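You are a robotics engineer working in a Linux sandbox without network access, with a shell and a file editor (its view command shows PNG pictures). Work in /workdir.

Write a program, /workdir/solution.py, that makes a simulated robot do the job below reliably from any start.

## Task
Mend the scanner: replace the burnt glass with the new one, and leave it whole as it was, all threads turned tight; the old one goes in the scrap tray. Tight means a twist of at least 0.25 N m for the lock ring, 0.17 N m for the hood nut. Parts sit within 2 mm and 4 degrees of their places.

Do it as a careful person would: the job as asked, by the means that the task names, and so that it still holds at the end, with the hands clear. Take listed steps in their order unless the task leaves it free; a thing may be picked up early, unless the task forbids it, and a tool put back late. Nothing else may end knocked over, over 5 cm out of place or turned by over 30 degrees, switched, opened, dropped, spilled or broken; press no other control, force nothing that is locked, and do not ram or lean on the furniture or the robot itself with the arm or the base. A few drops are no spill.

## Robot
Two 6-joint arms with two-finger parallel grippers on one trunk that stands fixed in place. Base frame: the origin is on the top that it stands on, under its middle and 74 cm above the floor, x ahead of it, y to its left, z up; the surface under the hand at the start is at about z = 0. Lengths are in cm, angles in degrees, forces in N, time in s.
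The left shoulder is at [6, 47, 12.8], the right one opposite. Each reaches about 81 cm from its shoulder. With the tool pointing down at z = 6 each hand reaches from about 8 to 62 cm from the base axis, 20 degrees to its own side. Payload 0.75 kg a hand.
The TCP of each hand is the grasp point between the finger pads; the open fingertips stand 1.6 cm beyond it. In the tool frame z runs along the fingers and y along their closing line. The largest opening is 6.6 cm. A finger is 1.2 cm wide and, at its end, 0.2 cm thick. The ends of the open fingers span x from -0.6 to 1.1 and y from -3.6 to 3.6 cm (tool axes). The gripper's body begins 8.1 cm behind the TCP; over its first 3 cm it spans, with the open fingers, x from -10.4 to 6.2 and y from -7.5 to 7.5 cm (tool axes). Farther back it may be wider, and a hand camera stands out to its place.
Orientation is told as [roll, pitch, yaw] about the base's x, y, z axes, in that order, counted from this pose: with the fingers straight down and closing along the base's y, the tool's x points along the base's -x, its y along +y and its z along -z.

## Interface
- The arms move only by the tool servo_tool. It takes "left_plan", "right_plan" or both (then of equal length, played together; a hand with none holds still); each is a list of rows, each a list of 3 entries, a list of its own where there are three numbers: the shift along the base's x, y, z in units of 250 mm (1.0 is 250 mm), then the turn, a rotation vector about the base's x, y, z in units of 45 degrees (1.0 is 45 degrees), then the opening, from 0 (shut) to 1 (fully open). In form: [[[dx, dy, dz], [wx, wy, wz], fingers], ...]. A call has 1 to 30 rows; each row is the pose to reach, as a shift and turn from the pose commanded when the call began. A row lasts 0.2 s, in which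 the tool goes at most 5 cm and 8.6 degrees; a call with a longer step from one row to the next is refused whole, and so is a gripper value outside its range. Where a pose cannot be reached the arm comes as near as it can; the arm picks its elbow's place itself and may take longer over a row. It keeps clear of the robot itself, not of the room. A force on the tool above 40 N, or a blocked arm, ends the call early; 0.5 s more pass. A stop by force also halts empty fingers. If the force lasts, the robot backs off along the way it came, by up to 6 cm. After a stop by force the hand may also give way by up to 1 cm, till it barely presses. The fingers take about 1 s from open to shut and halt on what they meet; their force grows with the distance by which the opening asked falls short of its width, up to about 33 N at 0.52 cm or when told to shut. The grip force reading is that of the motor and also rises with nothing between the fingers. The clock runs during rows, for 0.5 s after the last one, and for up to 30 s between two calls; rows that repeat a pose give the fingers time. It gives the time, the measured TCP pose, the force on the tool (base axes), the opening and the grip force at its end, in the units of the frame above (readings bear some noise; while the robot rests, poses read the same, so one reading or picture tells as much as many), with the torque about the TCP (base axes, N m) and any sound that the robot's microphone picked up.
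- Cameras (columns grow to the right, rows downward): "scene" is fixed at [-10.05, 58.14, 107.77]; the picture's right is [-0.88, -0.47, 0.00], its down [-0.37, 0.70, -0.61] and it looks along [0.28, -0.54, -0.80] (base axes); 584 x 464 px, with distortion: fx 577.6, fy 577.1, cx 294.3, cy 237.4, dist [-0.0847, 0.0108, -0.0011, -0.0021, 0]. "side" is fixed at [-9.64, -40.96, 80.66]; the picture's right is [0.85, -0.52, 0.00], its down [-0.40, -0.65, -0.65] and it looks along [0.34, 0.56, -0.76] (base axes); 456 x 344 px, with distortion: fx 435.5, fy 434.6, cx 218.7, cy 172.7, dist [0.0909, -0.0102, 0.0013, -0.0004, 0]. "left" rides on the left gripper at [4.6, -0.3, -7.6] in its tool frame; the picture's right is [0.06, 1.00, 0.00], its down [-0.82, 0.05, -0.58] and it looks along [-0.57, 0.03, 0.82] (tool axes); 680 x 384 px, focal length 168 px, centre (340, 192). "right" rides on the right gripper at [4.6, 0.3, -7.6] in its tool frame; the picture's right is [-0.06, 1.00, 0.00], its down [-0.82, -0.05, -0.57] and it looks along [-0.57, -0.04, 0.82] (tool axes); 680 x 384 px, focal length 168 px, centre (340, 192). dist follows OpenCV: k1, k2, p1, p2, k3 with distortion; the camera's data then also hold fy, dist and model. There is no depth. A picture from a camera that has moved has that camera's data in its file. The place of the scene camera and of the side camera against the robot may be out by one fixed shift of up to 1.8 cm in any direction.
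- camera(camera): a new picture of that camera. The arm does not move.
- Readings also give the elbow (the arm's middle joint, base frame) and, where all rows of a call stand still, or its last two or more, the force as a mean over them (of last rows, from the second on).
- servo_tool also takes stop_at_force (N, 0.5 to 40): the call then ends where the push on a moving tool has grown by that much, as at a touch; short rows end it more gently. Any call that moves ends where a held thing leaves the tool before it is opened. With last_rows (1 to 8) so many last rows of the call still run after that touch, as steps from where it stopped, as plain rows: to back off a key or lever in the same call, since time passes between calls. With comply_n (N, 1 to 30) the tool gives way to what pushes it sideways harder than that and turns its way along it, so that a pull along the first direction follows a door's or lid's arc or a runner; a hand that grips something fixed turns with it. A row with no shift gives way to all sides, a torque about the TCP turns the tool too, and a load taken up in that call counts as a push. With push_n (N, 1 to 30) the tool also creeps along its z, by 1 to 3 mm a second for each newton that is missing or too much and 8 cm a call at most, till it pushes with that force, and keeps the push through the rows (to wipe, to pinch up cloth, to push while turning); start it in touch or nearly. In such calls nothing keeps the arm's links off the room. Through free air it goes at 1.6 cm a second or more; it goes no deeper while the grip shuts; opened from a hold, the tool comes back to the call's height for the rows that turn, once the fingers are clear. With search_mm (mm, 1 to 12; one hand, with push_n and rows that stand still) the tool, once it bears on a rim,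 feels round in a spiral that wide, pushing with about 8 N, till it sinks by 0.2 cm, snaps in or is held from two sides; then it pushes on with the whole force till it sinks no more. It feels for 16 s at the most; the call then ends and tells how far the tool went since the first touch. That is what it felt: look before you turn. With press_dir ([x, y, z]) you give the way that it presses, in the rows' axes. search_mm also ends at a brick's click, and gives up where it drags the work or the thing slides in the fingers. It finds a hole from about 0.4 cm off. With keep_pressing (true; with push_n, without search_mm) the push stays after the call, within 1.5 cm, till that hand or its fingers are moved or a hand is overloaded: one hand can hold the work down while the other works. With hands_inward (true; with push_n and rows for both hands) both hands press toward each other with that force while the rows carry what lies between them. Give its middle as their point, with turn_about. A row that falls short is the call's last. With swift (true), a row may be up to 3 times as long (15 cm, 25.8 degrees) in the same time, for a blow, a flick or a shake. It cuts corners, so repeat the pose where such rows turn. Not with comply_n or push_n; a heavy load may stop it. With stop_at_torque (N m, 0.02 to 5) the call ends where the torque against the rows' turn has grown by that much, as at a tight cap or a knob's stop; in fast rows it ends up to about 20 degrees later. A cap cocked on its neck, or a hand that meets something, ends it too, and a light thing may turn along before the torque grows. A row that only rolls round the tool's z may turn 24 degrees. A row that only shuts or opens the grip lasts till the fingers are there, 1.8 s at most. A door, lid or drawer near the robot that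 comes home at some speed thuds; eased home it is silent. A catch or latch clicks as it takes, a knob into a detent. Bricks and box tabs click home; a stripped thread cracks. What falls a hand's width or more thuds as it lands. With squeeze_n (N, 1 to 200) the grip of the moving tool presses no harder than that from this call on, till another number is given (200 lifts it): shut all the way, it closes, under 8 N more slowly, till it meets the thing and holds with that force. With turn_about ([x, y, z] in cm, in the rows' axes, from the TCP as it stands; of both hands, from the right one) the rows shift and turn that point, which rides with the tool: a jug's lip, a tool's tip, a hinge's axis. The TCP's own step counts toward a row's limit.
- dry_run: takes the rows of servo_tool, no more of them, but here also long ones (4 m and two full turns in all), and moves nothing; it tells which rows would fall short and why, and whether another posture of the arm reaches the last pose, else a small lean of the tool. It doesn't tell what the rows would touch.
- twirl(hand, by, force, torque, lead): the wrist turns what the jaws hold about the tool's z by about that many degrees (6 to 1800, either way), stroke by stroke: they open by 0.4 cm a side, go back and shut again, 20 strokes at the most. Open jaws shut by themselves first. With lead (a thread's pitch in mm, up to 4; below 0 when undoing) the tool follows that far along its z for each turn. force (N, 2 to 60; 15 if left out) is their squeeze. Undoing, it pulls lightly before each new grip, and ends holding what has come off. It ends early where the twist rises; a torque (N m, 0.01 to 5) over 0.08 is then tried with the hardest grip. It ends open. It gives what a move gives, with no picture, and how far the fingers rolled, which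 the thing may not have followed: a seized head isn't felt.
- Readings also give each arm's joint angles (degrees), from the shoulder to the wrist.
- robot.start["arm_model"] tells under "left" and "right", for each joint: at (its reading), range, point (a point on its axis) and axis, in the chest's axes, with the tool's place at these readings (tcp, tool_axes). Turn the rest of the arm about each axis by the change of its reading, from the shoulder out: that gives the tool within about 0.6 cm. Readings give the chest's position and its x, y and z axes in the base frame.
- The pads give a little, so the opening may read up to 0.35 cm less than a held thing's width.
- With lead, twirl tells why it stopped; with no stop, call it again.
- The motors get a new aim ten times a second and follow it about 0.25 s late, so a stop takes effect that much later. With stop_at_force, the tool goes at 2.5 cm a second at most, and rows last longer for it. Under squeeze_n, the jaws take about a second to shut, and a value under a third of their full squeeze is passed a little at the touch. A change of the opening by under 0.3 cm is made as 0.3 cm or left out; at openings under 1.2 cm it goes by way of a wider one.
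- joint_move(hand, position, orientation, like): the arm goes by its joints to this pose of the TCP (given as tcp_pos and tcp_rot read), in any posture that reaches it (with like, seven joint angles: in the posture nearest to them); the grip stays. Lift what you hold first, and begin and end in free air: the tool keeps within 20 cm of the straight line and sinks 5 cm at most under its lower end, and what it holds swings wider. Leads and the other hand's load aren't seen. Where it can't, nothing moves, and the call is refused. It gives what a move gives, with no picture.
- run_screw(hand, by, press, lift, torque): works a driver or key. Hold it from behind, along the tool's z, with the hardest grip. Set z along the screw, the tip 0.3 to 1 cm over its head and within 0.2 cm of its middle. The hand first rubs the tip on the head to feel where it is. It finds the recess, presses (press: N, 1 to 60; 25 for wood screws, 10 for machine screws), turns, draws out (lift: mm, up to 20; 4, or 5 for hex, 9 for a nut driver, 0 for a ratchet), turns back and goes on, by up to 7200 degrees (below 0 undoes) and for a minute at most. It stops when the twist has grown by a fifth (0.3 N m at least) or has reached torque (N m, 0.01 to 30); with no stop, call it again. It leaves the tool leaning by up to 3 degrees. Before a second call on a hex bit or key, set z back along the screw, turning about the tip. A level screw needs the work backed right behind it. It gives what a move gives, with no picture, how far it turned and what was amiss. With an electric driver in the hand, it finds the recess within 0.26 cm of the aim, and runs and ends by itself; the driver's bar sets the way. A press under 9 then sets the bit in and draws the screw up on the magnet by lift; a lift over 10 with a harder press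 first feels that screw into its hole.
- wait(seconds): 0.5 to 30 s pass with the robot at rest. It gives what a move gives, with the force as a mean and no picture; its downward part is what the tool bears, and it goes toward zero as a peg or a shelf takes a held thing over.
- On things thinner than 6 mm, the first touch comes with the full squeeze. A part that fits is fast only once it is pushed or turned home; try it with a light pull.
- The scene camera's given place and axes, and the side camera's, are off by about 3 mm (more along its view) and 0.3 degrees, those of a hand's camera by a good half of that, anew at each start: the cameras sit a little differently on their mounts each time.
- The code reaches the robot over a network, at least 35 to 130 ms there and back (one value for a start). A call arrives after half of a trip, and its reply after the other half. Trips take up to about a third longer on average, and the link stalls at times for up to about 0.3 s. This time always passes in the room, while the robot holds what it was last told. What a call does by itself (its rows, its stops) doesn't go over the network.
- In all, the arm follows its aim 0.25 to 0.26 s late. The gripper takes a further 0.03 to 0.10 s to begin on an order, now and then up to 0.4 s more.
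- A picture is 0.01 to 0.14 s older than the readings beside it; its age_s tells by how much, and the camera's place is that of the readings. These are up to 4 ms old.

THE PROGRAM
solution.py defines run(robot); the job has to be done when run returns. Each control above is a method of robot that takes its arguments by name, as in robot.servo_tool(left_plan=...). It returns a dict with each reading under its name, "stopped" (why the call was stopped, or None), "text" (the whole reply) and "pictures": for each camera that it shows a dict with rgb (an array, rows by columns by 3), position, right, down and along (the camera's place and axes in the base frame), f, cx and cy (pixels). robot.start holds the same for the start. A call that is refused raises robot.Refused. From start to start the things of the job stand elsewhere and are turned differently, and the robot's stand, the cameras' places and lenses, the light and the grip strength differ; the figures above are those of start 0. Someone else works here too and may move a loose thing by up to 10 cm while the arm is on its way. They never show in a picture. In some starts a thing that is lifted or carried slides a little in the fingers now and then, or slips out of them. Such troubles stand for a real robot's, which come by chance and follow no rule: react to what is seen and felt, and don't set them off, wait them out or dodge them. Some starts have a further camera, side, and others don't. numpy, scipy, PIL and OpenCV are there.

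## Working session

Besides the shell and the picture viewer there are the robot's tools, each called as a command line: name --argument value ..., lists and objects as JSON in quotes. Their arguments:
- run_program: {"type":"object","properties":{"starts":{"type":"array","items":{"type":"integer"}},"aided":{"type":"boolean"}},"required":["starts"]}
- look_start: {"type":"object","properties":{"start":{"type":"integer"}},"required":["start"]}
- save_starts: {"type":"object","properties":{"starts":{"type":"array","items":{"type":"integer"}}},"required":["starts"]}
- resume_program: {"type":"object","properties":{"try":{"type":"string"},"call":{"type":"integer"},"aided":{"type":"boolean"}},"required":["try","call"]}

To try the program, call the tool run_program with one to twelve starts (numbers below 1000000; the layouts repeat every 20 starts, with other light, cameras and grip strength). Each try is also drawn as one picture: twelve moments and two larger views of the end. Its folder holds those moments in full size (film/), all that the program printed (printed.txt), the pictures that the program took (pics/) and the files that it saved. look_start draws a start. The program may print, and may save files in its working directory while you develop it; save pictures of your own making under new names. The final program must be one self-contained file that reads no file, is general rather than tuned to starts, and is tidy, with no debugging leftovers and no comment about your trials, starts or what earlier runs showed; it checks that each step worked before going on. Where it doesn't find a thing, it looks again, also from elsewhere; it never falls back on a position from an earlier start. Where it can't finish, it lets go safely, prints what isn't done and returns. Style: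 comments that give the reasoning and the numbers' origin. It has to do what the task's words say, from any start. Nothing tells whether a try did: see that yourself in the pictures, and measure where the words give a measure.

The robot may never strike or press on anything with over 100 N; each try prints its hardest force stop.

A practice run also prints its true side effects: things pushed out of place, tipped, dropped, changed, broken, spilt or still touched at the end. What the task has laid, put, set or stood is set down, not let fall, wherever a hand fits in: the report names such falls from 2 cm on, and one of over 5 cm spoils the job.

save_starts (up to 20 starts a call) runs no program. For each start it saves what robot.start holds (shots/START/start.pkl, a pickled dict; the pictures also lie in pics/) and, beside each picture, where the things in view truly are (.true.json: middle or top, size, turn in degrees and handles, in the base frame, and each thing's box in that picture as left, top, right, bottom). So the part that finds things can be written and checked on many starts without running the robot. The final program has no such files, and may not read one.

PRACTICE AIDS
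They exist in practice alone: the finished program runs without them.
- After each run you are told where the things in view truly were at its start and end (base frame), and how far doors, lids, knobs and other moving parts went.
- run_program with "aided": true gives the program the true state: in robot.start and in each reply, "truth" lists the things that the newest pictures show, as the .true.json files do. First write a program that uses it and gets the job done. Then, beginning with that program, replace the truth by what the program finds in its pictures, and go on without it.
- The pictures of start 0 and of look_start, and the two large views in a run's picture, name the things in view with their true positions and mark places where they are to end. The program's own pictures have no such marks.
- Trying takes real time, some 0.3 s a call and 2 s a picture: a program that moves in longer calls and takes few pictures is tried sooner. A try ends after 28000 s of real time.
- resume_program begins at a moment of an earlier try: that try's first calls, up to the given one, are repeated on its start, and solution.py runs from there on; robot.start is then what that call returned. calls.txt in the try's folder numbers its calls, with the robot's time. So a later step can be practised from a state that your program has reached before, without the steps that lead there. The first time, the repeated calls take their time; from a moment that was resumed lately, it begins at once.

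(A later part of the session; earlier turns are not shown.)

```bash
cd /workdir; cat src/f_room.py src/h_job.py src/dev.py
```

```text
GRID = 0.25
TABLE = np.stack(np.meshgrid(np.arange(-12, 72, GRID), np.arange(-52, 52, GRID), indexing="ij"), -1)


def plane(view, colour, z):
    """A colour's map over the table, were it all at one height."""
    return sample(colour, view.project(np.dstack([TABLE, np.full(TABLE.shape[:2], z)])), outside=0)[..., 0]


def match(view, probes, yaws=(0,), z=0.0, near=None, where=True):
    """Score, foot and axes of the pose at which a pattern of coloured points fits a view best.

    A probe is a colour, a weight (below 0 where that colour must not be) and points."""
    rows, columns = TABLE.shape[:2]
    score, pad = np.zeros((len(yaws), rows, columns), np.float32), int(30 / GRID)
    for colour, weight, points in probes:
        seen = paint(view.rgb, colour) * (view.hidden == 0)
        for height in set(points[:, 2]):
            level = np.pad(plane(view, seen, z + height), pad) * np.float32(weight / len(points))
            for layer, yaw in zip(score, yaws):
                for i, j, _ in np.round(points[points[:, 2] == height] @ spin(yaw).T / GRID).astype(int) + pad:
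                    layer += level[i:i + rows, j:j + columns]
    far = 0.0 if near is None else 0.015 * np.linalg.norm(TABLE - near[:2], axis=2)
    score = np.where(where, score, -1.0)
    k, i, j = np.unravel_index((score - far).argmax(), score.shape)
    return float(score[k, i, j]), np.r_[TABLE[i, j], z], spin(yaws[k])


def border(x, y, z):
    return hull_rim(box(x, y, z), 1.5)


def on_leaflet(across, up):
    """Points in the plane of the leaflet's face, whose top is 26.5 high and leans back by 14.7."""
    return np.array([[z * 14.7 / 26.5, y, max(z, 0.0)] for y in across for z in up])


def probes_for(shape):
    """A part's colour on its top and not round it; the hood's flange tells its heading."""
    inside, outside = circle([0, 0, shape.height], (shape.bore + shape.radius) / 2), circle([0, 0, shape.height], shape.radius + 0.8)
    if shape is HOOD:
        inside, outside = np.vstack([inside, FLANGE[1][::3] * [0.85, 0.97, 1]]), FLANGE[0][::3] * [1.3, 1.12, 1]
    return [(shape.colour, 1.0, inside), (shape.colour, -1.0, outside)]


SCANNER_PROBES = [("brass", 0.5, np.vstack([circle([0, y, 9.4], 0.75, 8) for y in (-STUD_Y, STUD_Y)])),
                  ("black", 0.5, border(PLATE_X - 0.5, PLATE_Y - 0.5, PLATE_Z)),
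                  ("black", -0.5, border(PLATE_X + 1.0, PLATE_Y + 1.0, PLATE_Z))]
TRAY_PROBES = [("red", 1.0, np.vstack([border(6.1, 4.6, 2.6), border(3.5, 2.0, 0.4)])), ("red", -1.0, border(7.6, 6.1, 2.6))]
ALONG, RUNGS = np.arange(-20, 21, 4), np.arange(0.7, 26, 5)
LEAFLET_PROBES = [("paper", 1.0, np.vstack([on_leaflet(ALONG, RUNGS), on_leaflet(ALONG, [0.7]), on_leaflet([-20.3, 20.3], RUNGS)])),
                  ("paper", -0.7, np.vstack([on_leaflet(ALONG, [-1.5, 27.5]), on_leaflet([-22, 22], RUNGS)])),
                  ("table", 0.3, on_leaflet(ALONG, [-2.0]))]


def column(*rings):
    """A convex body from rings (x, y, z, radius)."""
    return np.vstack([circle(ring[:3], ring[3], 12) for ring in rings])


class Thing:
    """Something in the room: convex bodies in its own frame, and its pose (None until it is found)."""

    def __init__(self, name, bodies, probes=None, yaws=(0,), sure=0.75, foot=None):
        self.name, self.bodies = name, bodies
        self.probes, self.yaws, self.sure = probes, yaws, sure   # how to look for it, and the score of a good match
        self.planes = [np.unique(ConvexHull(body[::1 + len(body) // 40]).equations.round(3), axis=0) for body in bodies]
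        self.foot, self.axes, self.lost = foot, np.eye(3), foot is None

    def solids(self):
        return [body @ self.axes.T + self.foot for body in self.bodies]

    def distance(self, points):
        """No more than the distance of each point from the thing."""
        local = (points - self.foot) @ self.axes
        return np.min([(local @ planes[:, :3].T + planes[:, 3]).max(-1) for planes in self.planes], 0)


class Part(Thing):
    """A part of the scanner, and how it is handled."""

    def __init__(self, name, shape, seat, gates, grip, opening, squeeze, tight=None, twist=0.0, mounted=True):
        super().__init__(name, shape.bodies, probes_for(shape), range(-90, 90, 6) if shape is HOOD else (0,), 0.55)
        self.shape = shape
        self.seat = np.array(seat, float)     # where its foot comes to rest (on a thread: its start), in the scanner's frame
        self.gates = gates                    # the heights of what it has to pass on the way there
        self.grip, self.opening, self.squeeze = grip, opening, squeeze   # the TCP's height over its foot, and the fingers
        self.tight, self.twist = tight, twist                            # a thread's end and the torque asked for
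        self.mounted, self.lost = mounted, not mounted
        self.place = self.seat * [1, 1, 0] + (tight or seat[2]) * UP     # its foot while it is mounted
        self.dropped = False
        self.grasp = None                     # the tool's axes in its frame, if it is not round


class Room:
    """What stands on the table, and where there is room."""

    def __init__(self, robot, survey):
        self.robot, self.survey = robot, survey
        self.scanner = Thing("scanner", [np.vstack([box(4.6, 10.4, 0), box(4.6, 8.8, PLATE_Z)]), column((0, 0, 6, 2.3), (0, 0, 7.8, 2.3))]
                             + [column((0, y, 6, 0.3), (0, y, 7.5, 0.3)) for y in (-STUD_Y, STUD_Y)], SCANNER_PROBES, range(-90, 90, 5))
        self.tray = Thing("scrap tray", [np.vstack([box(6.5, 5.0, 0), box(6.5, 5.0, 2.6)])], TRAY_PROBES, range(-90, 90, 6))
        self.leaflet = Thing("leaflet", [np.vstack([on_leaflet([-21, 21], [0, 26.5]), box(9.7, 21, 0) + [9.7, 0, 0]])],
                             LEAFLET_PROBES, range(-44, 45, 2))
        # The robot's own mast leans back from its foot; each arm stands on a plate.
        bodies = [column((0, 0, 0, 5), (0, 0, 10, 5)), column((-1, 0, 10, 2.5), (-10, 0, 45, 2.5))]
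        for side in ("left", "right"):
            x, y, _ = robot.start["arm_model"][side]["point"][1]
            bodies += [column((x, y, 0, 11.5), (x, y, 2, 11.5)), column((x, y, 0, 7), (x, y, 16, 6))]
        self.body = Thing("robot", bodies, foot=np.zeros(3))
        # The scanner stands 40 cm from the wall behind it and 65 cm from the one to its right.
        self.walls = Thing("walls", [np.vstack([box(20, 150, z) + [60, 0, 0] for z in (-20, 150)]),
                                     np.vstack([box(150, 20, z) - [0, 85, 0] for z in (-20, 150)])])
        self.parts = []
        self.green = np.zeros(TABLE.shape[:2], bool)

    def things(self, *but):
        """All whose place is known.  What is mounted follows the survey."""
        if self.scanner.foot is not None:
            self.scanner.foot, self.scanner.axes = self.survey.place([0, 0, 0]), self.survey.axes
            self.walls.foot = self.scanner.foot
            for part in self.parts:
                if part.mounted:
                    part.foot, part.axes = self.survey.place(part.place), self.survey.axes
        return [thing for thing in (self.scanner, self.tray, self.leaflet, self.body, self.walls, *self.parts)
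                if thing.foot is not None and thing not in but]

    def clearance(self, points, *but):
        """The least distance of each set of points from all things."""
        return np.min([thing.distance(points).min(-1) for thing in self.things(*but)], 0)

    def assembly(self):
        return [self.scanner] + [part for part in self.parts if part.mounted]

    def on_scanner(self):
        """All solids that stand on the scanner's top."""
        return [solid for thing in self.things() if self.over_scanner(thing.foot) for solid in thing.solids() if solid[:, 2].min() > 1]

    def over_scanner(self, point, margin=0.0):
        return bool((np.abs((point - self.survey.place([0, 0, 0])) @ self.survey.axes)[:2] - margin < [PLATE_X, PLATE_Y]).all())

    def on_seat(self, part):
        return length((part.foot - self.survey.place(part.seat))[:2]) < 0.4

    def fixed_views(self):
        for camera in ("scene", "side"):
            if camera in self.robot.start["pictures"]:
                yield View(self.robot.camera(camera=camera)["pictures"][camera])

    def note_table(self, view):
        self.green |= plane(view, paint(view.rgb, "table"), 0.0) > 0.5

    def spot(self, thing, view):
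        """Score, foot and axes of a thing's best match in a view, away from all else that is known."""
        hidden = view.hidden
        view.hidden = np.zeros_like(hidden)
        for other in self.things(thing, self.body, self.walls) if thing not in (self.scanner, self.leaflet) else ():
            for solid in other.solids():
                view.cover(view.hidden, solid)
        view.hidden = cv2.dilate(view.hidden, np.ones((9, 9), np.uint8)) | hidden
        found = match(view, thing.probes, thing.yaws, near=thing.foot)
        view.hidden = hidden.copy()
        if thing in self.parts and thing.dropped:
            for other in self.parts:
                for solid in other.solids() if other is not thing and other.foot is not None and other.shape.colour == thing.shape.colour and other.mounted != (other.shape is GLASS) else ():
                    view.cover(view.hidden, solid)
            off = np.abs((TABLE - self.survey.state[:2]) @ self.survey.axes[:2, :2])
            seat = np.linalg.norm(TABLE - self.survey.place(thing.seat)[:2], axis=2) < 1.5
            for z, where in ((PLATE_Z, (off < [PLATE_X, PLATE_Y]).all(2) & ~seat), (thing.seat[2], seat)):
                found = max(found, match(view, thing.probes, thing.yaws, z, where=where), key=lambda found: found[0])
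        view.hidden = hidden
        return found

    def accept(self, thing, foot, axes):
        if thing is self.scanner:
            self.survey.state[:3] = *foot[:2], yaw_of(axes)
        elif thing.foot is not None:          # all things look the same half a turn on
            axes = spin(yaw_of(thing.axes) + wrap(yaw_of(axes) - yaw_of(thing.axes), 180))
        thing.foot, thing.axes, thing.lost = foot, axes, False

    def in_tray(self, foot):
        return bool((np.abs((foot - self.tray.foot) @ self.tray.axes) < [5.2, 3.7, 1.2]).all())

    def free_places(self, part):
        """Feet of the places where the table was seen bare under and round a part."""
        bare = cv2.distanceTransform(self.green.astype(np.uint8), cv2.DIST_L2, 3) * GRID
        feet = TABLE[::6, ::6][bare[::6, ::6] > min(part.shape.reach, 4.0) + 1.0]
        return np.c_[feet, np.zeros(len(feet))]


class Job:
    """The steps of the leaflet, each tried again when it does not work out."""

    TRIES = 5

    def __init__(self, robot):
        self.robot, self.survey = robot, Survey()
        self.room = Room(robot, self.survey)
        self.hands = [Hand(robot, side, self.room) for side in ("left", "right")]
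        # Heights are the scanner's own.  Each grip keeps the fingertips just above what
        # the part sits in, and each opening leaves 0.7 cm or more on either side.
        self.nuts = [Part("hood nut", NUT, (0, y, 7.2), [7.5], 3.3, 3.8, 200, tight=6.6, twist=0.17) for y in (STUD_Y, -STUD_Y)]
        self.hood = Part("hood", HOOD, (0, 0, 6.2), [9.6, 7.5], 6.9, 6.0, 200)
        self.ring = Part("lock ring", RING, (0, 0, 7.35), [9.3, 7.8], 2.8, FULL_OPEN, 200, tight=7.1, twist=0.25)
        self.seal = Part("seal ring", SEAL, (0, 0, 8.3), [8.8], 1.85, 5.6, 10)
        self.burnt = Part("burnt glass", GLASS, (0, 0, 7.3), [7.8], 2.3, 5.2, 15)
        self.new = Part("new glass", GLASS, (0, 0, 7.3), [7.8], 2.3, 5.2, 15, mounted=False)
        self.room.parts = [*self.nuts, self.hood, self.ring, self.seal, self.burnt, self.new]

    # Looking about

    def views(self, near=None):
        """Pictures from ever more places: above the last known one, the fixed cameras, then all round."""
        if near is not None:
            hand = min(self.hands, key=lambda hand: length(hand.chain.shoulder - near))
            pose = np.r_[near[:2] + 0.15 * (hand.chain.shoulder - near)[:2], 18.0], facing(hand.bearing(near))
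            if hand.stance([pose], 0.0, FULL_OPEN, least=2.0):
                self.use(hand).travel(*pose)
                yield hand.see()
        for hand in self.hands:
            hand.rest()
        yield from self.room.fixed_views()
        for turn, radius, height in ((45, 30, 31), (75, 30, 31), (10, 28, 31), (60, 38, 22), (30, 30, 20), (90, 30, 20)):
            for hand in self.hands:
                pose = hand.lookout(turn, radius, height)
                if height > 30 or not self.room.leaflet.lost and hand.stance([pose], 0.0, FULL_OPEN, least=3.0):
                    self.use(hand).travel(*pose)
                    yield hand.see()

    def find(self, *things):
        """Look for those of some things that are lost, until each has matched well."""
        best = {thing: (0.0,) for thing in things if thing.lost}
        if not best:
            return
        for view in self.views(next(iter(best)).foot):
            self.room.note_table(view)
            for thing in [thing for thing in best if thing.lost]:
                found = self.room.spot(thing, view)
                best[thing] = max(best[thing], found, key=lambda found: found[0])
                if found[0] > thing.sure:
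                    self.room.accept(thing, *found[1:])
            if not any(thing.lost for thing in best):
                return
        for thing in [thing for thing in best if thing.lost]:
            if best[thing][0] < 0.7 * thing.sure:
                raise Trouble(f"the {thing.name} is nowhere to be seen")
            self.room.accept(thing, *best[thing][1:])

    def prepare(self):
        room = self.room
        for hand in self.hands:
            hand.look()
            if hand.pose()[0][2] < 30:        # back from the leaflet, and above it
                here = hand.pose()[0]
                hand.move(*hand.lookout(abs(hand.bearing(here)), min(length((here - hand.chain.shoulder)[:2]), 32.0)))
        self.find(room.scanner, room.leaflet, room.tray, self.new)
        for hand in self.hands:
            hand.rest()
        for view in room.fixed_views():
            room.note_table(view)

    # Handling

    def use(self, hand):
        """Clear the way for a hand."""
        for other in self.hands:
            if other is not hand:
                other.rest()
        return hand

    def hand_for(self, part, *poses):
        """The nearer hand that can hold a part at all of some poses, or None."""
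        for hand in sorted(self.hands, key=lambda hand: length(hand.chain.shoulder - poses[-1][0]) - (hand.side == "left")):
            if all(hand.grasp(part, *pose) for pose in poses):
                return hand
        return None

    def ready(self, hand, part):
        if hand is None:
            raise Trouble(f"neither hand can get at the {part.name}")
        if not self.use(hand).surveyed:
            hand.take_bearings()
        return hand

    def fetch(self, part, *goal):
        """Take a part with a hand that also reaches a goal, passing it on by the table where need be."""
        self.find(part)
        self.room.things()
        hand = self.hand_for(part, (part.foot, part.axes), *goal)
        if hand is None and goal:
            hand, first = self.hand_for(part, *goal), self.ready(self.hand_for(part, (part.foot, part.axes)), part)
            if hand is not None:
                first.pick(part)
                first.park(hand)
        self.ready(hand, part).pick(part)
        return hand

    def take_off(self, part):
        self.find(part)
        if part.mounted or self.room.over_scanner(part.foot):
            self.fetch(part).park()

    def discard(self, part):
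        tray = self.room.tray
        self.find(tray, part)
        self.room.things()
        if not self.room.in_tray(part.foot):
            self.fetch(part, (tray.foot + 0.4 * UP, np.eye(3))).discard()
        if not self.room.in_tray(part.foot):
            raise Trouble(f"the {part.name} is not in the tray")

    def put_on(self, part):
        seat = self.survey.place(part.seat), self.survey.axes
        if part.mounted:
            hand = self.ready(self.hand_for(part, seat), part)
            hand.approach(part)
        else:
            hand = self.fetch(part, seat)
            hand.insert()
            if part.tight:
                hand.start_thread()
        if part.tight:
            return hand.tighten(part)
        hand.let_go()
        off = (part.foot - self.survey.place(part.seat)) / [0.17, 0.17, 0.3]
        if length(off[:2]) > 1 or abs(off[2]) > 1 or tilt_of(part.axes) > 4:
            raise Trouble(f"the {part.name} does not sit right")
        part.mounted = True

    def recover(self):
        """Get both hands empty and clear, setting down what they hold."""
        for hand in self.hands:
            hand.recover()

    def attempt(self, step, *parts):
        for left in reversed(range(self.TRIES)):
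            try:
                return step(*parts)
            except (Trouble, self.robot.Refused) as trouble:
                print(f"{trouble}{'; trying again' * bool(left)}")
                self.recover()
        raise Trouble("gave up")

    def steps(self):
        outer = [*self.nuts, self.hood, self.ring, self.seal]
        return ([("find the scanner, the tray and the new glass", self.prepare)]
                + [(f"take off the {part.name}", self.take_off, part) for part in outer]
                + [("put the burnt glass in the tray", self.discard, self.burnt)]
                + [(f"put on the {part.name}", self.put_on, part) for part in [self.new, *outer[::-1]]])


def mend(robot):
    job = Job(robot)
    steps = job.steps()
    try:
        while steps:
            job.attempt(*steps[0][1:])
            steps.pop(0)
        for hand in job.hands:
            hand.rest()
    except (Trouble, robot.Refused) as trouble:
        print(f"Stopped ({trouble}).  Not done: " + "; ".join(step[0] for step in steps))


import pickle, time, copy, traceback
np.set_printoptions(suppress=True,linewidth=250,precision=2)
NAMES={'hood':'air hood'}
class Rec:
    """development recorder"""
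    def __init__(s,robot):
        s._r=robot;s.start=robot.start;s.Refused=robot.Refused;s.n=0;s.log=[];s.truth=robot.start.get('truth');s.f=open('log.txt','w');s.t=robot.start.get('t',0);s.t0=time.time();s.depth=0
    def say(s,*a):
        print(s.n,' '*s.depth,*[np.round(x,2) if isinstance(x,(np.ndarray,float)) else x for x in a],file=s.f,flush=True)
    def __getattr__(s,name):
        if name.startswith('__'): raise AttributeError(name)
        def f(**k):
            r=getattr(s._r,name)(**k);s.n+=1
            if name=='camera': s.truth=r.get('truth')
            if 't' in r: s.t=r['t']
            ex=[l for l in r['text'].split('\n') if not l.startswith(('left','right','chest','t:','taken','every row'))]
            if ex or 'short' in r['text']: s.say('!!',name,ex or r['text'])
            s.log.append((name,k,{a:b for a,b in r.items() if a not in('text','pictures','truth')}))
            return r
        return f
    def tr(s,part,near):
        c=[t for t in s.truth or [] if 'centre' in t and t['name']==NAMES.get(part.name,part.name)]
        if not c: return ''
        t=min(c,key=lambda t:length(np.array(t['centre'])-near));return f"TRUE {np.array(t['centre'])} tilt {t['tilt']} yaw {t['yaw']}"
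def keep(R,a,v,tag,**k):
    cv2.imwrite(f'p{R.n:04d}_{tag}.png',v.rgb[...,::-1].astype(np.uint8))
    pickle.dump(dict(hand=a.side,q=a.q,mount=a.mount,width=a.width,state=a.survey.state,cov=a.survey.cov,position=v.position,axes=v.axes,truth=R.truth,chain=a.chain.__dict__,**k),open(f'p{R.n:04d}_{tag}.pkl','wb'))
def hook(cls,name,before=None,after=None):
    f=getattr(cls,name)
    def g(s,*a,**k):
        R=s.robot
        if before: before(R,s,*a,**k)
        R.depth+=1
        try: r=f(s,*a,**k)
        finally: R.depth-=1
        if after: after(R,s,r,*a,**k)
        return r
    setattr(cls,name,g)
def brief(a):
    p,ax=a.pose();return f"{a.side[0]} {p} {Rotation.from_matrix(ax@DOWN).as_euler('xyz',degrees=True).round(1)} F {a.force} T {a.torque[2]} w {a.width}"
def rel(a,p):
    return (p-a.survey.place([0,0,0]))@a.survey.axes
def seen(R,a,r,*_,**k):
    if a.held:
        p,A=a.pose();mid=a.foot()+A@a.hold[:,2]*a.held.shape.height/2
        R.say('see',a.edges,'tip',a.tip,'hold',rotvec(a.hold@spin(-yaw_of(a.hold@DOWN.T@DOWN))@DOWN) if 0 else a.hold[:2,2]*57.3,'mid',mid,'rel',rel(a,mid),R.tr(a.held,mid))
    else: R.say('see',a.edges,brief(a),a.survey.state[:3],a.survey.offsets(a.side))
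    keep(R,a,r,(a.held.name.replace(' ','') if a.held else 'see'),held=a.held and (a.held.name,a.tip,a.hold))
def checkpoint(R,job,k):
    rs=[job,job.room,*job.hands]
    for o in rs: o.robot=None
    class P(pickle.Pickler):
        def persistent_id(s,o): return next((n for n in('NUT','GLASS','SEAL','RING','HOOD') if o is globals()[n]),None)
    def flat(o): return o
    with open(f'ck{R.n+R.base:04d}_{k}.pkl','wb') as f:
        import copyreg
        P(f).dump(dict(survey=job.survey.__dict__,green=job.room.green,things=[{a:b for a,b in t.__dict__.items() if a in('foot','axes','lost','mounted','place','grasp')} for t in (job.room.scanner,job.room.tray,job.room.leaflet,*job.room.parts)],
            hands=[{a:(job.room.parts.index(b) if a=='held' and b else b) for a,b in h.__dict__.items() if a not in('robot','room','survey','chain')} for h in job.hands],chains=[h.chain.__dict__ for h in job.hands],start={a:b for a,b in R.start0.items() if a!='truth'} if k==0 else None))
    for o in rs: o.robot=R
def restore(R,f):
    import glob,os
    d=pickle.load(open(f,'rb'));live=R.start;R.start=R.start0=pickle.load(open(glob.glob(os.path.dirname(f)+'/ck*_0.pkl')[0],'rb'))['start'];job=Job(R);job.survey.__dict__.update(d['survey']);job.room.green=d['green']
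    for t,s in zip((job.room.scanner,job.room.tray,job.room.leaflet,*job.room.parts),d['things']): t.__dict__.update(s)
    for h,s in zip(job.hands,d['hands']):
        h.__dict__.update(s)
        if h.held is not None: h.held=job.room.parts[h.held]
    return job
def hooks():
    tag=lambda n:(lambda R,s,*a,**k:R.say(n,getattr(s,'side','')[:1],*[getattr(x,'name',x) for x in a if not isinstance(x,Hand)],f't={R.t} real={time.time()-R.t0:.0f}'))
    for n in('pick','park','discard','insert','take_bearings','tighten','start_thread','recover','set_down'): hook(Hand,n,tag(n))
    hook(Hand,'see',after=seen)
    def rec(R,job):
        if R.start.get('truth'):
            time.sleep(1.5);R.camera(camera='scene');v=R.camera(camera='scene')['pictures']['scene'];cv2.imwrite(f'p{R.n:04d}_scene.png',v['rgb'][...,::-1])
            R.say('TRUTH',[(t['name'],t['centre'],t['tilt']) for t in R.truth if 'centre' in t])
    hook(Job,'recover',rec)
    hook(Hand,'behold',after=lambda R,a,r,p,*_:R.say('behold',p.foot,round(tilt_of(p.axes),1),round(yaw_of(p.axes),1),'rel',rel(a,p.foot),R.tr(p,p.foot)))
    hook(Hand,'travel',after=lambda R,a,r,*_:R.say('travel',brief(a)))
    hook(Hand,'grip',after=lambda R,a,r,o,**k:R.say('grip',o,brief(a)))
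    hook(Hand,'turn',after=lambda R,a,r,p,ang,**k:R.say('turn',round(ang),r,'roll',a.roll,'tw',a.twist(p),brief(a)))
    hook(Hand,'comes_off',after=lambda R,a,r:R.say('pull',r,brief(a)))
    hook(Hand,'lower',after=lambda R,a,r,*_:R.say('lower',r,a.foot(),'rel',rel(a,a.foot()),a.force))
    def sett(R,a,r,p,ax,tip=np.zeros(3),**k):
        t,A=a.pose();e=t+A@tip-p
        if length(e[:2])>.12 or abs(e[2])>.26: R.say('settle off',e)
    hook(Hand,'settle',after=sett)
    def spot(R,room,r,t,v):
        R.say('spot',t.name,round(r[0],2),r[1],round(yaw_of(r[2])),R.tr(t,r[1]))
    hook(Room,'spot',after=spot)
    fit=Shape.fit
    def fit2(s,*a,**k):
        r=fit(s,*a,**k)
        if r[2]<.6: REC.say('   weak fit',round(r[2],2))
        return r
    Shape.fit=fit2
def play(R,job,first=0,last=99):
    steps=job.steps()[first:last]
    try:
        for k,s in enumerate(steps,first):
            if k==0 or R.log and R.log[-1][0]!='dry_run': checkpoint(R,job,k)
            R.say('=====',k,s[0],f't={R.t} real={time.time()-R.t0:.0f}');job.attempt(*s[1:])
        for h in job.hands: h.rest()
        R.say('DONE',f't={R.t} real={time.time()-R.t0:.0f}')
    except (Trouble,R.Refused) as e: print('STOPPED',e);R.say('STOPPED',e)
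def run(robot):
    global REC,print
    R=REC=Rec(robot);R.base=0;R.start0=R.start;hooks();import builtins
    def print(*a,**k):
        builtins.print(*a,**k)
        if 'file' not in k: R.say('PRINT',*a)
    try: exp(R)
    finally: pickle.dump(R.log,open('log.pkl','wb'))
```

```bash
cd /workdir; cat src/g_hand.py
```

```text
PITCH = 0.1                                   # both threads rise by a millimetre a turn
LEANS = (-52.0, 38.0)                         # farther, and the camera or the gripper's back nears the table
PAD = 0.35                                    # the middle of a fingertip, along the tool's x
SQUARE, RIGHTING, ANY = "square", "righting", "any"    # ways to take a part; see Hand.grasp


def gripper(opening):
    """Points on the outside of the gripper, in the tool frame: fingers, their rail, the camera and the wrist."""
    fingers = [[x, side * (opening / 2 + out), z] for side in (-1, 1)
               for out, z, span in ((0.2, TIP, (-0.2, 1.0)), (1.0, 0.0, (-0.8, 1.2)), (1.9, -2.0, (-1.5, 1.6)), (3.2, -4.0, (-2.2, 2.0)))
               for x in span]
    rail = [[x, y, z] for x in (-3, 4) for y in (-7.5, -3.5, 0, 3.5, 7.5) for z in (-6, -11)]
    body = [[x, y, z] for x, z in ((6.2, -8), (6.2, -14), (-7, -8), (-10.4, -8), (-12, -14)) for y in (-2.5, 2.5)]
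    return np.vstack([fingers, rail, body, circle([0, 0, -21], 5, 8)])


def fingertip_height(tcp, axes):
    return tcp[2] + (FINGER[:2] @ axes[2]).min()


class Rover(Arm):
    """An arm that sees, and finds its way between things."""

    def __init__(self, robot, side, room):
        super().__init__(robot, side, room.survey)
        self.room = room
        self.held = None                      # the part in the fingers,
        self.tip = self.hold = None           # its foot and axes in the tool frame,
        self.taken = None                     # and what they were when it last came to rest there
        self.surveyed = False
        self.edges = 0                        # how many edges of the scanner the last picture showed

    def measure(self, part, view, foot, turned, spread, search, frame=np.eye(3)):
        """Fit a part's pose to a view.  Seated parts come out 0.08 cm too far towards the camera's side."""
        bias = 0.08 * self.pose()[1][:, 0]
        spread = np.r_[spread, 3.0 if part.shape is HOOD else 0.01]
        foot, turned, found = part.shape.fit([view], foot + bias, turned, spread, frame, search)
        return foot - bias, turned, found

    def see(self, margin=0.0):
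        """A picture.  It corrects the pose of the load in the fingers, and of the hand over the scanner."""
        view = self.look()
        tcp, axes = self.pose()
        if self.held:
            self.see_load(view, tcp, axes)
            for body in self.held.shape.bodies:
                view.cover(view.hidden, (body @ self.hold.T + self.tip) @ axes.T + tcp)
        self.edges = 0
        if self.surveyed and self.room.over_scanner(tcp, margin):
            self.edges = self.survey.update(view, self, self.room.on_scanner())
        return view

    def see_load(self, view, tcp, axes):
        """The pads fix the load but for sliding between them and tipping about their closing line.

        One picture tells depth and tilt poorly, so it is trusted with them only when the load has moved."""
        self.check_width(self.held)
        for moved, spread in ((False, [0.12, 0.05, 0.2, 0.5, 1.5]), (True, [0.5, 0.1, 0.5, 1.0, 8.0])):
            tip, hold = self.taken
            foot, turned, found = self.measure(self.held, view, tcp + axes @ tip, axes @ hold, spread, 15, axes)
            if found > 0.3:
                self.tip, self.hold = axes.T @ (foot - tcp), axes.T @ turned
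                if moved:
                    self.taken = self.tip, self.hold
            if found > 0.6 and length(self.tip - tip) < 0.4:
                return
        if found <= 0.3:
            raise Trouble(f"the {self.held.name} does not show in the fingers")

    def check_width(self, part):
        if not self.spans(part):
            raise Trouble(f"the fingers do not hold the {part.name}")

    def spans(self, part):
        """Whether the opening suits a part.  The pads give by up to 0.35 cm."""
        return -0.5 < self.width - 2 * part.shape.radius < 0.3

    def foot(self):
        tcp, axes = self.pose()
        return tcp + axes @ self.tip

    def outline(self, poses, opening):
        """Points on the gripper and its load at some poses."""
        points = gripper(max(opening, self.width * bool(self.held)))
        if self.held:
            points = np.vstack([points, self.held.shape.points[::5] @ self.hold.T + self.tip])
        return np.array([points @ axes.T + tcp for tcp, axes in poses])

    def elbow_clear(self, tcp, axes):
        """A folded arm leans back, towards the wall.  Its elbow stands out by 3 cm."""
        if self.polar(tcp - 20 * axes[:, 2])[1] > 32 or self.room.walls.foot is None:
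            return True
        q = self.joints_for(tcp, axes)
        return q is not None and self.room.walls.distance(self.chain.elbow(q)) > 5.5

    def within_reach(self, tcp, axes):
        """A pose, drawn in or out as far as the arm's length and its elbow ask."""
        outward = spin(self.bearing(tcp))[:, 0]
        for _ in range(12):
            if self.polar(tcp)[1] > 35 and not self.reaches(tcp, axes):
                tcp = tcp - outward
            elif not self.elbow_clear(tcp, axes):
                tcp = tcp + outward
            else:
                break
        return tcp, axes

    def near_itself(self, tcp):
        return self.polar(tcp)[1] < 25 or length(tcp[:2]) < 20

    def permitted(self, poses):
        """Near its own stand and mast, the robot has the last word on where the hand may go."""
        path = [self.joints_for(*pose) for pose in poses[::-1][::1 + len(poses) // 28][::-1]]
        if any(q is None for q in path):
            return False
        return "robot's body" not in self.robot.dry_run(**self.rows(path, [self.opening] * len(path)))["text"]

    def allowed(self, tcp, axes):
        """Whether the robot lets the hand be at a pose, asked by a way that keeps off the mast."""
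        if not self.near_itself(tcp):
            return True
        here = self.pose()
        aside = [self.unpolar(self.bearing(at), 28.0, 22.0) for at in (here[0], tcp)]
        stops = [here, (aside[0], here[1]), (aside[1], axes), self.within_reach(tcp + 10 * UP, axes), (tcp, axes)]
        return self.permitted([pose for leg in zip(stops, stops[1:]) for pose in self.line(*leg, 4.0)])

    def route(self, start, end, level, pull):
        """Poses from one to another, rising to a level and bowing towards the shoulder; or None."""
        stops = [self.within_reach(np.r_[at[:2], level], turned) if level > at[2] else (at, turned) for at, turned in (start, end)]
        if pull:
            half = self.line(*stops, 1.0)
            at, turned = half[len(half) // 2]
            stops.insert(1, self.within_reach(self.unpolar(*self.polar(at) * [1, 1 - pull, 1]), turned))
        if any(self.joints_for(*stop) is None for stop in stops):
            return None
        legs = [(a, b) for a, b in zip([start] + stops, stops + [end]) if length(a[0] - b[0]) + length(a[1] - b[1]) > 1e-6]
        return [start] + [pose for leg in legs for pose in self.line(*leg, 3.0)]

    def travel(self, tcp, axes, opening=None):
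        """Go to a pose in free air, by the lowest way that has room."""
        start, wide, ways = self.pose(), max(self.opening, opening or 0.0), []
        for level, pull in product((0, 8, 12, 16, 20, 30), (0.0, 0.25, -0.2, 0.5)):
            poses = self.route(start, (tcp, axes), level, pull)
            if poses is None:
                continue
            free = self.room.clearance(self.outline(poses, wide))
            run = np.r_[0, np.cumsum([length(b[0] - a[0]) for a, b in zip(poses, poses[1:])])]
            # The ends may lie close to things; from there on the gap has to grow to 2.5 cm.
            lack = np.max(np.minimum(2.5, np.minimum(free[0] + 0.3 * run, free[-1] + 0.3 * (run[-1] - run))) - free)
            if free.min() >= min(0.5, free[0], free[-1]) and all(self.elbow_clear(*pose) for pose in poses[3::2]):
                ways.append((lack + 0.01 * run[-1], poses[1:]))
                if lack < 0.05:
                    if self.go(ways.pop()[1], opening):
                        return
        if not any(self.go(poses, opening) for _, poses in sorted(ways, key=lambda way: way[0])):
            raise Trouble(f"the {self.side} hand finds no free way")

    def go(self, poses, opening):
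        """Follow some poses, unless the robot objects."""
        if any(self.near_itself(tcp) for tcp, _ in poses) and not self.permitted(poses):
            return False
        if poses:
            self.trace(poses, opening)
        return True

    def lookout(self, turn, radius=28.0, height=31.0):
        """A pose in front of the shoulder, turned towards the table's middle; by default above the leaflet."""
        heading = turn if self.side == "right" else -turn
        return self.unpolar(heading, radius, height), facing(heading)

    def rest(self):
        if length(self.pose()[0] - self.lookout(10)[0]) > 3:
            self.travel(*self.lookout(10))

    def stance(self, options, lift, opening, *but, least=0.5):
        """Of some poses, the one with the most room that the arm reaches, also higher up by `lift`; or None."""
        if not options:
            return None
        lifted = [(tcp + lift * UP, axes) for tcp, axes in options]
        free = np.minimum(*(self.room.clearance(self.outline(poses, opening), *but) for poses in (options, lifted)))
        merit = [min(gap, 2.5) - abs(self.roll_for(*pose)) / 200 - tilt_of(-pose[1]) / 20 for gap, pose in zip(free, options)]
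        for k in np.argsort(merit)[::-1]:
            if (free[k] > least and self.reaches(*options[k]) and self.reaches(*lifted[k])
                    and self.elbow_clear(*lifted[k]) and self.allowed(*options[k])):
                return options[k]
        return None

    def take_bearings(self):
        """Find the errors of this arm's joints from two good pictures of the scanner."""
        middle, good = self.survey.place([0, 0, 0]), 0
        end = min(self.survey.place([[0, -STUD_Y, 0], [0, STUD_Y, 0]]), key=lambda end: length(end - self.chain.shoulder))
        for share, height, turn in ((0.7, 18, 45), (0.7, 17, -45), (1.0, 17, 0), (0.5, 19, 70), (0.5, 19, -70), (1.1, 20, 20)):
            pose = self.within_reach(middle + share * (end - middle) + height * UP, facing(heading_of(middle - end) + turn))
            if not self.allowed(*pose):
                continue
            self.travel(*pose)
            if self.surveyed:
                self.see(margin=10.0)
            else:
                view = self.look()
                score, foot, axes = match(view, SCANNER_PROBES[1:], self.survey.state[2] + np.arange(-12, 13, 2), near=middle)
                self.edges = self.survey.update(view, self, self.room.on_scanner(), (foot, axes)) if score > 0.15 else 0
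            self.surveyed |= self.edges >= 3
            good += self.edges >= 3
            if good == 2:
                return
        self.surveyed = False
        raise Trouble(f"the {self.side} camera does not make out the scanner")

    def viewpoints(self, middle):
        """Up to three poses, as close as there is room for, that show a place from well apart."""
        chosen = []
        for height, back in ((8, 0), (8, 6), (13, 0), (13, 7), (18, 10)):
            options = [(middle + facing(yaw) @ [back, 0, -height], facing(yaw)) for yaw in range(0, 360, 30)]
            while len(chosen) < 3:
                options = [(tcp, axes) for tcp, axes in options
                           if all(length(tcp - at + (axes - turned) @ self.mount[0]) > 6 for at, turned in chosen)]
                pose = self.stance(options, 0.0, FULL_OPEN, least=2.0)
                if pose is None:
                    break
                chosen.append(pose)
        return sorted(chosen, key=lambda pose: self.roll_for(*pose))


class Hand(Rover):
    """An arm that takes, puts and screws parts."""

    # Taking

    def headings(self, part, foot, turned):
        """The headings at which the fingers may close on a part."""
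        if 12 < tilt_of(turned) < 168:        # across its axis
            return heading_of(turned[:, 2]) + np.array([0, 180])
        if part.grasp:
            return [yaw_of(turned) + part.grasp[0]]
        if self.room.on_seat(part, foot):     # along a diagonal, from the outside, the camera sees the most edges
            return [self.survey.state[2] + yaw for yaw in (-135, -45, 45, 135) if yaw * part.seat[1] <= 0]
        return range(0, 360, 15)

    @staticmethod
    def bite(part, foot, turned, yaw, lean):
        """The pose that has a part's waist between the fingertips."""
        axes, shape = facing(yaw, lean), part.shape
        waist = foot + shape.waist * turned[:, 2]
        if abs(lean) <= 10 and tilt_of(turned) < 12:    # a thread has to lie on the wrist's axis
            return waist - axes @ [0 if part.tight else PAD, 0, part.grip - shape.waist], axes
        tcp = waist - axes @ [PAD, 0, TIP - 0.6]
        return tcp + max(foot[2] + shape.bottom(turned) + 0.15 - fingertip_height(tcp, axes), 0) * UP, axes

    def grasp(self, part, foot, turned, way=SQUARE):
        """The best pose to take a part that is at a pose, or None.

        A SQUARE grip can put it on its seat.  A RIGHTING one leans towards its top, so
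        that leaning back turns it up by as much as a right angle.  ANY will at least move it."""
        options = []
        for yaw in self.headings(part, foot, turned):
            along = lean_for(facing(yaw).T @ turned[:, 2])
            if way == SQUARE and tilt_of(turned) < 12:
                # Leaning makes the arm longer, which the tall hood may need.
                leans = [part.grasp[1]] if part.grasp else [0, -10, 10] if part.shape is HOOD else [0]
            elif way == RIGHTING and tilt_of(turned) >= 12:
                leans = LEANS if tilt_of(turned) >= 168 else [np.clip(-along, *LEANS)]
            else:
                leans = [0, -15, 15, -30, 30, -45] if way == ANY else []
            options += [self.bite(part, foot, turned, yaw, lean) for lean in leans]
        return self.stance(options, self.lift_for(part, foot), part.opening, part, *self.room.bed(part, foot),
                           least=0.15 if way == ANY else 0.5)

    def lift_for(self, part, foot):
        return max(part.gates[0] + 1.0 - foot[2], 2.0) if self.room.on_seat(part, foot) else 2.3

    def behold(self, part, view, spread, search):
        """Correct a loose part's pose from a view."""
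        tilt = 0.5 if part.foot[2] < 1 and tilt_of(part.axes) < 3 else 2.0
        foot, turned, found = self.measure(part, view, part.foot, part.axes, [spread, spread, 0.2, tilt, tilt], search)
        if found < 0.45 or part.shape.overlap(view, foot, turned) < 0.6:
            part.lost = part.dropped = True
            raise Trouble(f"the {part.name} is not where it was")
        part.foot, part.axes = foot, turned

    def approach(self, part, pose):
        """Bring the open fingers round a part, to a pose that is corrected by what the camera sees."""
        (tcp, axes), lean = pose, lean_for(pose[1][2])
        clear = part.solids_top() - fingertip_height(tcp, axes)    # this much higher, the fingertips are level with its top

        def corrected():
            self.room.things()
            yaw = min(self.headings(part, part.foot, part.axes), key=lambda yaw: abs(wrap(yaw - yaw_of(axes))))
            return self.bite(part, part.foot, part.axes, yaw, round(lean))

        self.travel(tcp + (clear + (1.5 if self.room.over_scanner(part.foot) else 3.5)) * UP, axes, part.opening)
        view = self.see()
        if part.mounted:
            self.room.things()
            if part.shape.shift_in(view, view.paint(part.shape.colour), part.foot, part.axes, 8)[1] < 0.25:
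                part.mounted, part.lost, part.dropped = False, True, True
                raise Trouble(f"the {part.name} does not show on the scanner")
        else:
            self.behold(part, view, 2.0, 45)
            if length(corrected()[0] - tcp) > 2.0:
                raise Trouble(f"the {part.name} has moved")
            tcp, axes = corrected()
            self.move(tcp + (clear + 0.8) * UP, axes, speed=1.5)
            self.settle(tcp + (clear + 0.8) * UP, axes, within=0.15)
            self.behold(part, self.see(), 0.5, 12)
        tcp, axes = corrected()
        self.move(tcp, axes, speed=1.0)
        self.settle(tcp, axes, height=0.15)

    def pick(self, part, pose):
        """Take a part, undoing its thread if it is on one, and lift it clear."""
        self.approach(part, pose)
        if part.tight and self.room.on_thread(part):
            self.unscrew(part)
        else:
            self.grip(0.0, squeeze_n=part.squeeze)
        self.check_width(part)
        tcp, axes = self.pose()
        if part.shape is HOOD and part.mounted:           # it has to go back the way it came
            part.grasp = yaw_of(pose[1]) - yaw_of(part.axes), round(lean_for(pose[1][2]))
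        # The pads centre the part and turn its axis across their closing line.
        hold = axes.T @ part.axes
        waist = axes.T @ (part.foot - tcp) + part.shape.waist * hold[:, 2]
        hold = aligning(hold[:, 2], hold[:, 2] * [1, 0, 1]) @ hold
        self.tip, self.hold = self.taken = waist * [1, 0, 1] - part.shape.waist * hold[:, 2], hold
        lift, self.held, part.mounted, part.foot = self.lift_for(part, part.foot), part, False, None
        self.move(tcp + lift * UP, axes, speed=0.8, free=False)
        self.see()

    def square(self):
        """Whether the load can go on its seat as it is held.  A thread must not wobble as the wrist rolls."""
        if self.held.tight:
            return length(self.tip[:2]) < 0.25 and abs(lean_for(self.hold[:, 2])) < 3.5
        return abs(lean_for(self.hold[:, 2])) < 15

    # Carrying

    def carry(self, foot, turns, lift, *but, least=0.5):
        """The best of some tool axes, and the TCP, to hold the load with its foot at a place; or None."""
        return self.stance([(foot - axes @ self.tip, axes) for axes in turns], lift, self.held.opening, *but, least=least)

    def ferry(self, tcp, axes):
        """Carry the load to a pose.  It goes down or up right beside the scanner, and is low for the rest of the way."""
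        ends = sorted([self.pose(), (tcp, axes)], key=lambda pose: pose[0][2])
        (low, _), (high, turned) = ends
        if self.room.over_scanner(high, 1.0) and not self.room.over_scanner(low, 1.0):
            height = 2.3 - (turned @ self.tip)[2] - self.held.shape.bottom(turned @ self.hold)
            spots = np.vstack([circle([*high[:2], height], radius) for radius in range(7, 18, 2)])
            cost = 3 * np.linalg.norm((spots - high)[:, :2], axis=1) + np.linalg.norm((spots - low)[:, :2], axis=1)
            free = self.room.clearance(self.outline([(spot, turned) for spot in spots], self.opening))
            for k in np.argsort(cost):
                if cost[k] > 3 * length((high - low)[:2]) - 3:
                    break
                if free[k] > 2.5 and self.stance([(spots[k], turned)], high[2] - height, self.opening):
                    self.travel(spots[k], turned)
                    break
        self.travel(tcp, axes)

    # Putting

    def let_go(self):
        """Open, rise clear of the part, and look at it."""
        part, turned = self.held, self.pose()[1] @ self.hold
        part.foot, part.axes, self.held = self.foot(), turned, None
        part.dropped = tilt_of(turned) > 15   # laid on its side, it may roll
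        if not part.dropped:
            part.axes = aligning(turned[:, 2], UP) @ turned
        self.withdraw(part)
        if not part.dropped:
            self.behold(part, self.see(), 0.4, 12)

    def withdraw(self, part):
        self.grip(part.opening)
        tcp, axes = self.pose()
        self.room.things()
        self.move(tcp + (part.solids_top() - fingertip_height(tcp, axes) + 1.2) * UP, axes, speed=1.0)

    def laying(self, yaws=range(0, 360, 15)):
        """Tool axes that set the load down upright or, if that takes too much lean, on its side or head."""
        upright = lean_for(self.hold[:, 2])
        leans = upright - np.sign(upright) * np.array([0, 90, 180])
        lean = next(np.clip(lean, *LEANS) for lean in leans if LEANS[0] - 8 < lean < LEANS[1] + 8)
        return [facing(yaw, lean) for yaw in yaws]

    def set_down(self, spot, yaw):
        axes = self.laying([yaw])[0]
        foot = spot - self.held.shape.bottom(axes @ self.hold) * UP
        self.move(foot + 0.9 * UP - axes @ self.tip, axes, speed=1.5)
        if not self.lower(foot - 1.2 * UP, axes, self.tip) or self.foot()[2] > foot[2] + 0.8:
            raise Trouble(f"the {self.held.name} does not come to rest")
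        self.let_go()

    def park(self, partner=None):
        """Set the load down on the nearest free spot of the table from which a hand can take it further."""
        part, turns, taker = self.held, self.laying(), partner or self
        lying = tilt_of(turns[0] @ self.hold) > 45
        spots = self.room.free_places(part)
        away = np.array([np.linalg.norm((spots - hand.chain.shoulder)[:, :2], axis=1) for hand in (self, taker)])
        # A short way is best, but an arm that is nearly stretched or folded moves poorly, and at the mast it is cramped.
        cost = (np.linalg.norm(spots - self.foot(), axis=1) + 2 * np.maximum(np.abs(away - 36) - 12, 0).sum(0)
                + 2 * np.maximum(-spots[:, 0], 0) + 2 * np.maximum(20 - np.linalg.norm(spots, axis=1), 0))
        spots = spots[[k for k in np.argsort(cost) if 19 < away[:, k].min() and away[:, k].max() < 58]]
        gaps = self.room.clearance(spots[:, None] + UP) - part.shape.radius
        for least in (3.5, 2.5, 1.5):
            for spot in spots[gaps > least]:
                foot = spot - part.shape.bottom(turns[0] @ self.hold) * UP
                pose = self.carry(foot, turns, 4.0, least=least)
                if pose and taker.grasp(part, foot, pose[1] @ self.hold, RIGHTING if lying else SQUARE):
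                    self.ferry(pose[0] + 2.3 * UP, pose[1])
                    self.see()
                    return self.set_down(spot, yaw_of(pose[1]))
        raise Trouble(f"there is no room for the {part.name}")

    def discard(self):
        """Lay the load on the middle of the tray's floor, 0.4 above the table."""
        tray = self.room.tray
        for _ in range(4):
            pose = self.carry(tray.foot + 0.4 * UP, self.laying(), 5.0, tray)
            if pose is None:
                raise Trouble(f"the {self.side} hand cannot get at the tray")
            self.ferry(pose[0] + 5.0 * UP, pose[1])
            score, foot, axes = self.room.spot(tray, self.see())
            tray.lost = score < 0.35
            if tray.lost:
                break
            moved, tray.foot, tray.axes = length(foot - tray.foot), foot, axes
            if moved < 1.2:
                return self.set_down(foot + 0.4 * UP, yaw_of(pose[1]))
        raise Trouble("the tray is not where it was")

    def insert(self):
        """Put the load on its seat, and keep hold of it."""
        part, seat = self.held, self.survey.place(self.held.seat)

        def axes_at(yaw):
            if part.shape is HOOD:
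                return self.survey.axes @ self.hold.T
            return facing(yaw, 0.0 if part.tight else lean_for(self.hold[:, 2]))

        lift = part.gates[0] + 1.2 - part.seat[2]
        pose = self.carry(seat, [axes_at(yaw) for yaw in self.headings(part, seat, self.survey.axes)], lift,
                          *self.room.bed(part, seat))
        if pose is None:
            raise Trouble(f"the {self.side} hand cannot bring the {part.name} to its seat")
        yaw = yaw_of(pose[1])
        self.ferry(pose[0] + lift * UP, pose[1])
        self.see()
        self.settle(self.survey.place(part.seat) + lift * UP, axes_at(yaw), self.tip, within=0.15, height=0.4)
        # The fits have about 0.1 cm of play.  After a landing on a rim, the next aim lies a little to one side.
        for aside in [np.zeros(3)] * 2 + [*circle([0, 0, 0], 0.09, 3), *-circle([0, 0, 0], 0.15, 3)]:
            if not self.square():
                raise Trouble(f"the {part.name} sits askew in the fingers")
            # Only a thread needs a push to start.
            for height in [gate + 0.45 for gate in part.gates] + [part.seat[2] - (0.8 if part.tight else 0.1)]:
                if self.foot()[2] > height + 0.15:
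                    rests = self.lower(self.survey.place([*part.seat[:2], height]) + aside, axes_at(yaw), self.tip)
                    self.see()
                    if rests:
                        break
            if self.foot()[2] < part.seat[2] + (0.2 if part.tight else 0.28) and tilt_of(self.pose()[1] @ self.hold) < 6:
                return
            self.move(self.pose()[0] + 0.9 * UP, axes_at(yaw), speed=0.8, free=False)
        raise Trouble(f"the {part.name} does not go onto its seat")

    # Threads

    def regrip(self, part, roll):
        """Let go of a part on its thread, roll back, and take it again with the wrist on its axis."""
        if self.opening != part.opening:
            self.grip(part.opening)
        self.stroke(roll - self.roll)
        self.settle(self.survey.place(part.place) + part.grip * UP, facing(yaw_of(self.pose()[1])), within=0.08, height=0.2)
        self.grip(0.0, squeeze_n=part.squeeze)
        self.check_width(part)

    def turn(self, part, angle, **options):
        """Turn a part along its thread.  Tells whether a stop ended that."""
        roll = self.roll
        stopped = self.stroke(angle, PITCH * angle / 360, **options)
        part.place[2] = np.clip(part.place[2] + PITCH * (self.roll - roll) / 360, part.tight, part.seat[2])
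        return stopped

    def comes_off(self):
        """Try the part with a light pull, of about 10 N."""
        height = self.pose()[0][2]
        self.follow([self.q + self.rise(0.4)], free=False)
        return self.pose()[0][2] > height + 0.17

    def unscrew(self, part):
        """Undo a part stroke by stroke, and end holding it."""
        for _ in range(14):                   # twice what the longer thread takes
            self.regrip(part, -self.ROLL)
            self.turn(part, 2 * self.ROLL)
            if self.comes_off():
                part.foot, part.axes = self.pose()[0] - part.grip * UP, np.eye(3)
                return
        raise Trouble(f"the {part.name} does not come off")

    def start_thread(self):
        """Turn the load, which is pressed on its seat, until the thread holds it."""
        part = self.held
        part.place[2] = part.seat[2]
        self.turn(part, -self.ROLL - self.roll, pace=15.0)
        if self.comes_off():
            raise Trouble(f"the thread of the {part.name} does not take")
        part.mounted, self.held = True, None

    def twist(self, part):
        """The torque about a part's axis, in N m."""
        return self.torque[2] + np.cross(self.pose()[0] - self.survey.place(part.place), self.force)[2] / 100

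    def tighten(self, part):
        """Run a part down its thread and turn it tight."""
        goal = 1.4 * part.twist + 0.1         # the wrist's own friction adds up to 0.1 N m to the reading
        snug = False
        for _ in range(14):
            self.regrip(part, self.ROLL)
            if not snug:
                snug = self.turn(part, -2 * self.ROLL + 30, pace=12.0, stop_at_torque=0.1)
            while snug and self.twist(part) < goal and self.roll > -self.ROLL - 5:
                self.turn(part, -4.0 if self.twist(part) > 0.15 else -12.0)
            if self.twist(part) >= goal:
                return self.withdraw(part)
        raise Trouble(f"the {part.name} does not get tight")

    # After a mishap

    def recover(self):
        """Get empty and clear, setting down what is still held."""
        part = self.held
        if part:
            self.note(self.robot.wait(seconds=1.0))       # emptied fingers take a second to shut
        tcp, axes = self.pose()
        if part and self.spans(part):
            foot = self.foot()
            caught = part.tight and self.room.on_seat(part, foot) and foot[2] < part.gates[-1] + 0.3 and not self.comes_off()
            if not caught:
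                if foot[2] < 2 or self.room.over_scanner(foot) and foot[2] < part.gates[0] + 0.8:
                    self.move(tcp + self.lift_for(part, foot) * UP, axes, speed=0.8, free=False)
                return self.park()
            part.mounted, self.held = True, None
        elif part:
            part.foot, part.lost, part.dropped, self.held = self.foot(), True, True, None
            if not self.room.over_scanner(part.foot):
                part.foot[2] = 0.0
        if self.opening < 1:
            self.grip(min(self.width + 1.5, FULL_OPEN))
        if tcp[2] < 16:
            self.move(tcp + min(4.0, 16 - tcp[2]) * UP, axes, speed=1.0)
```

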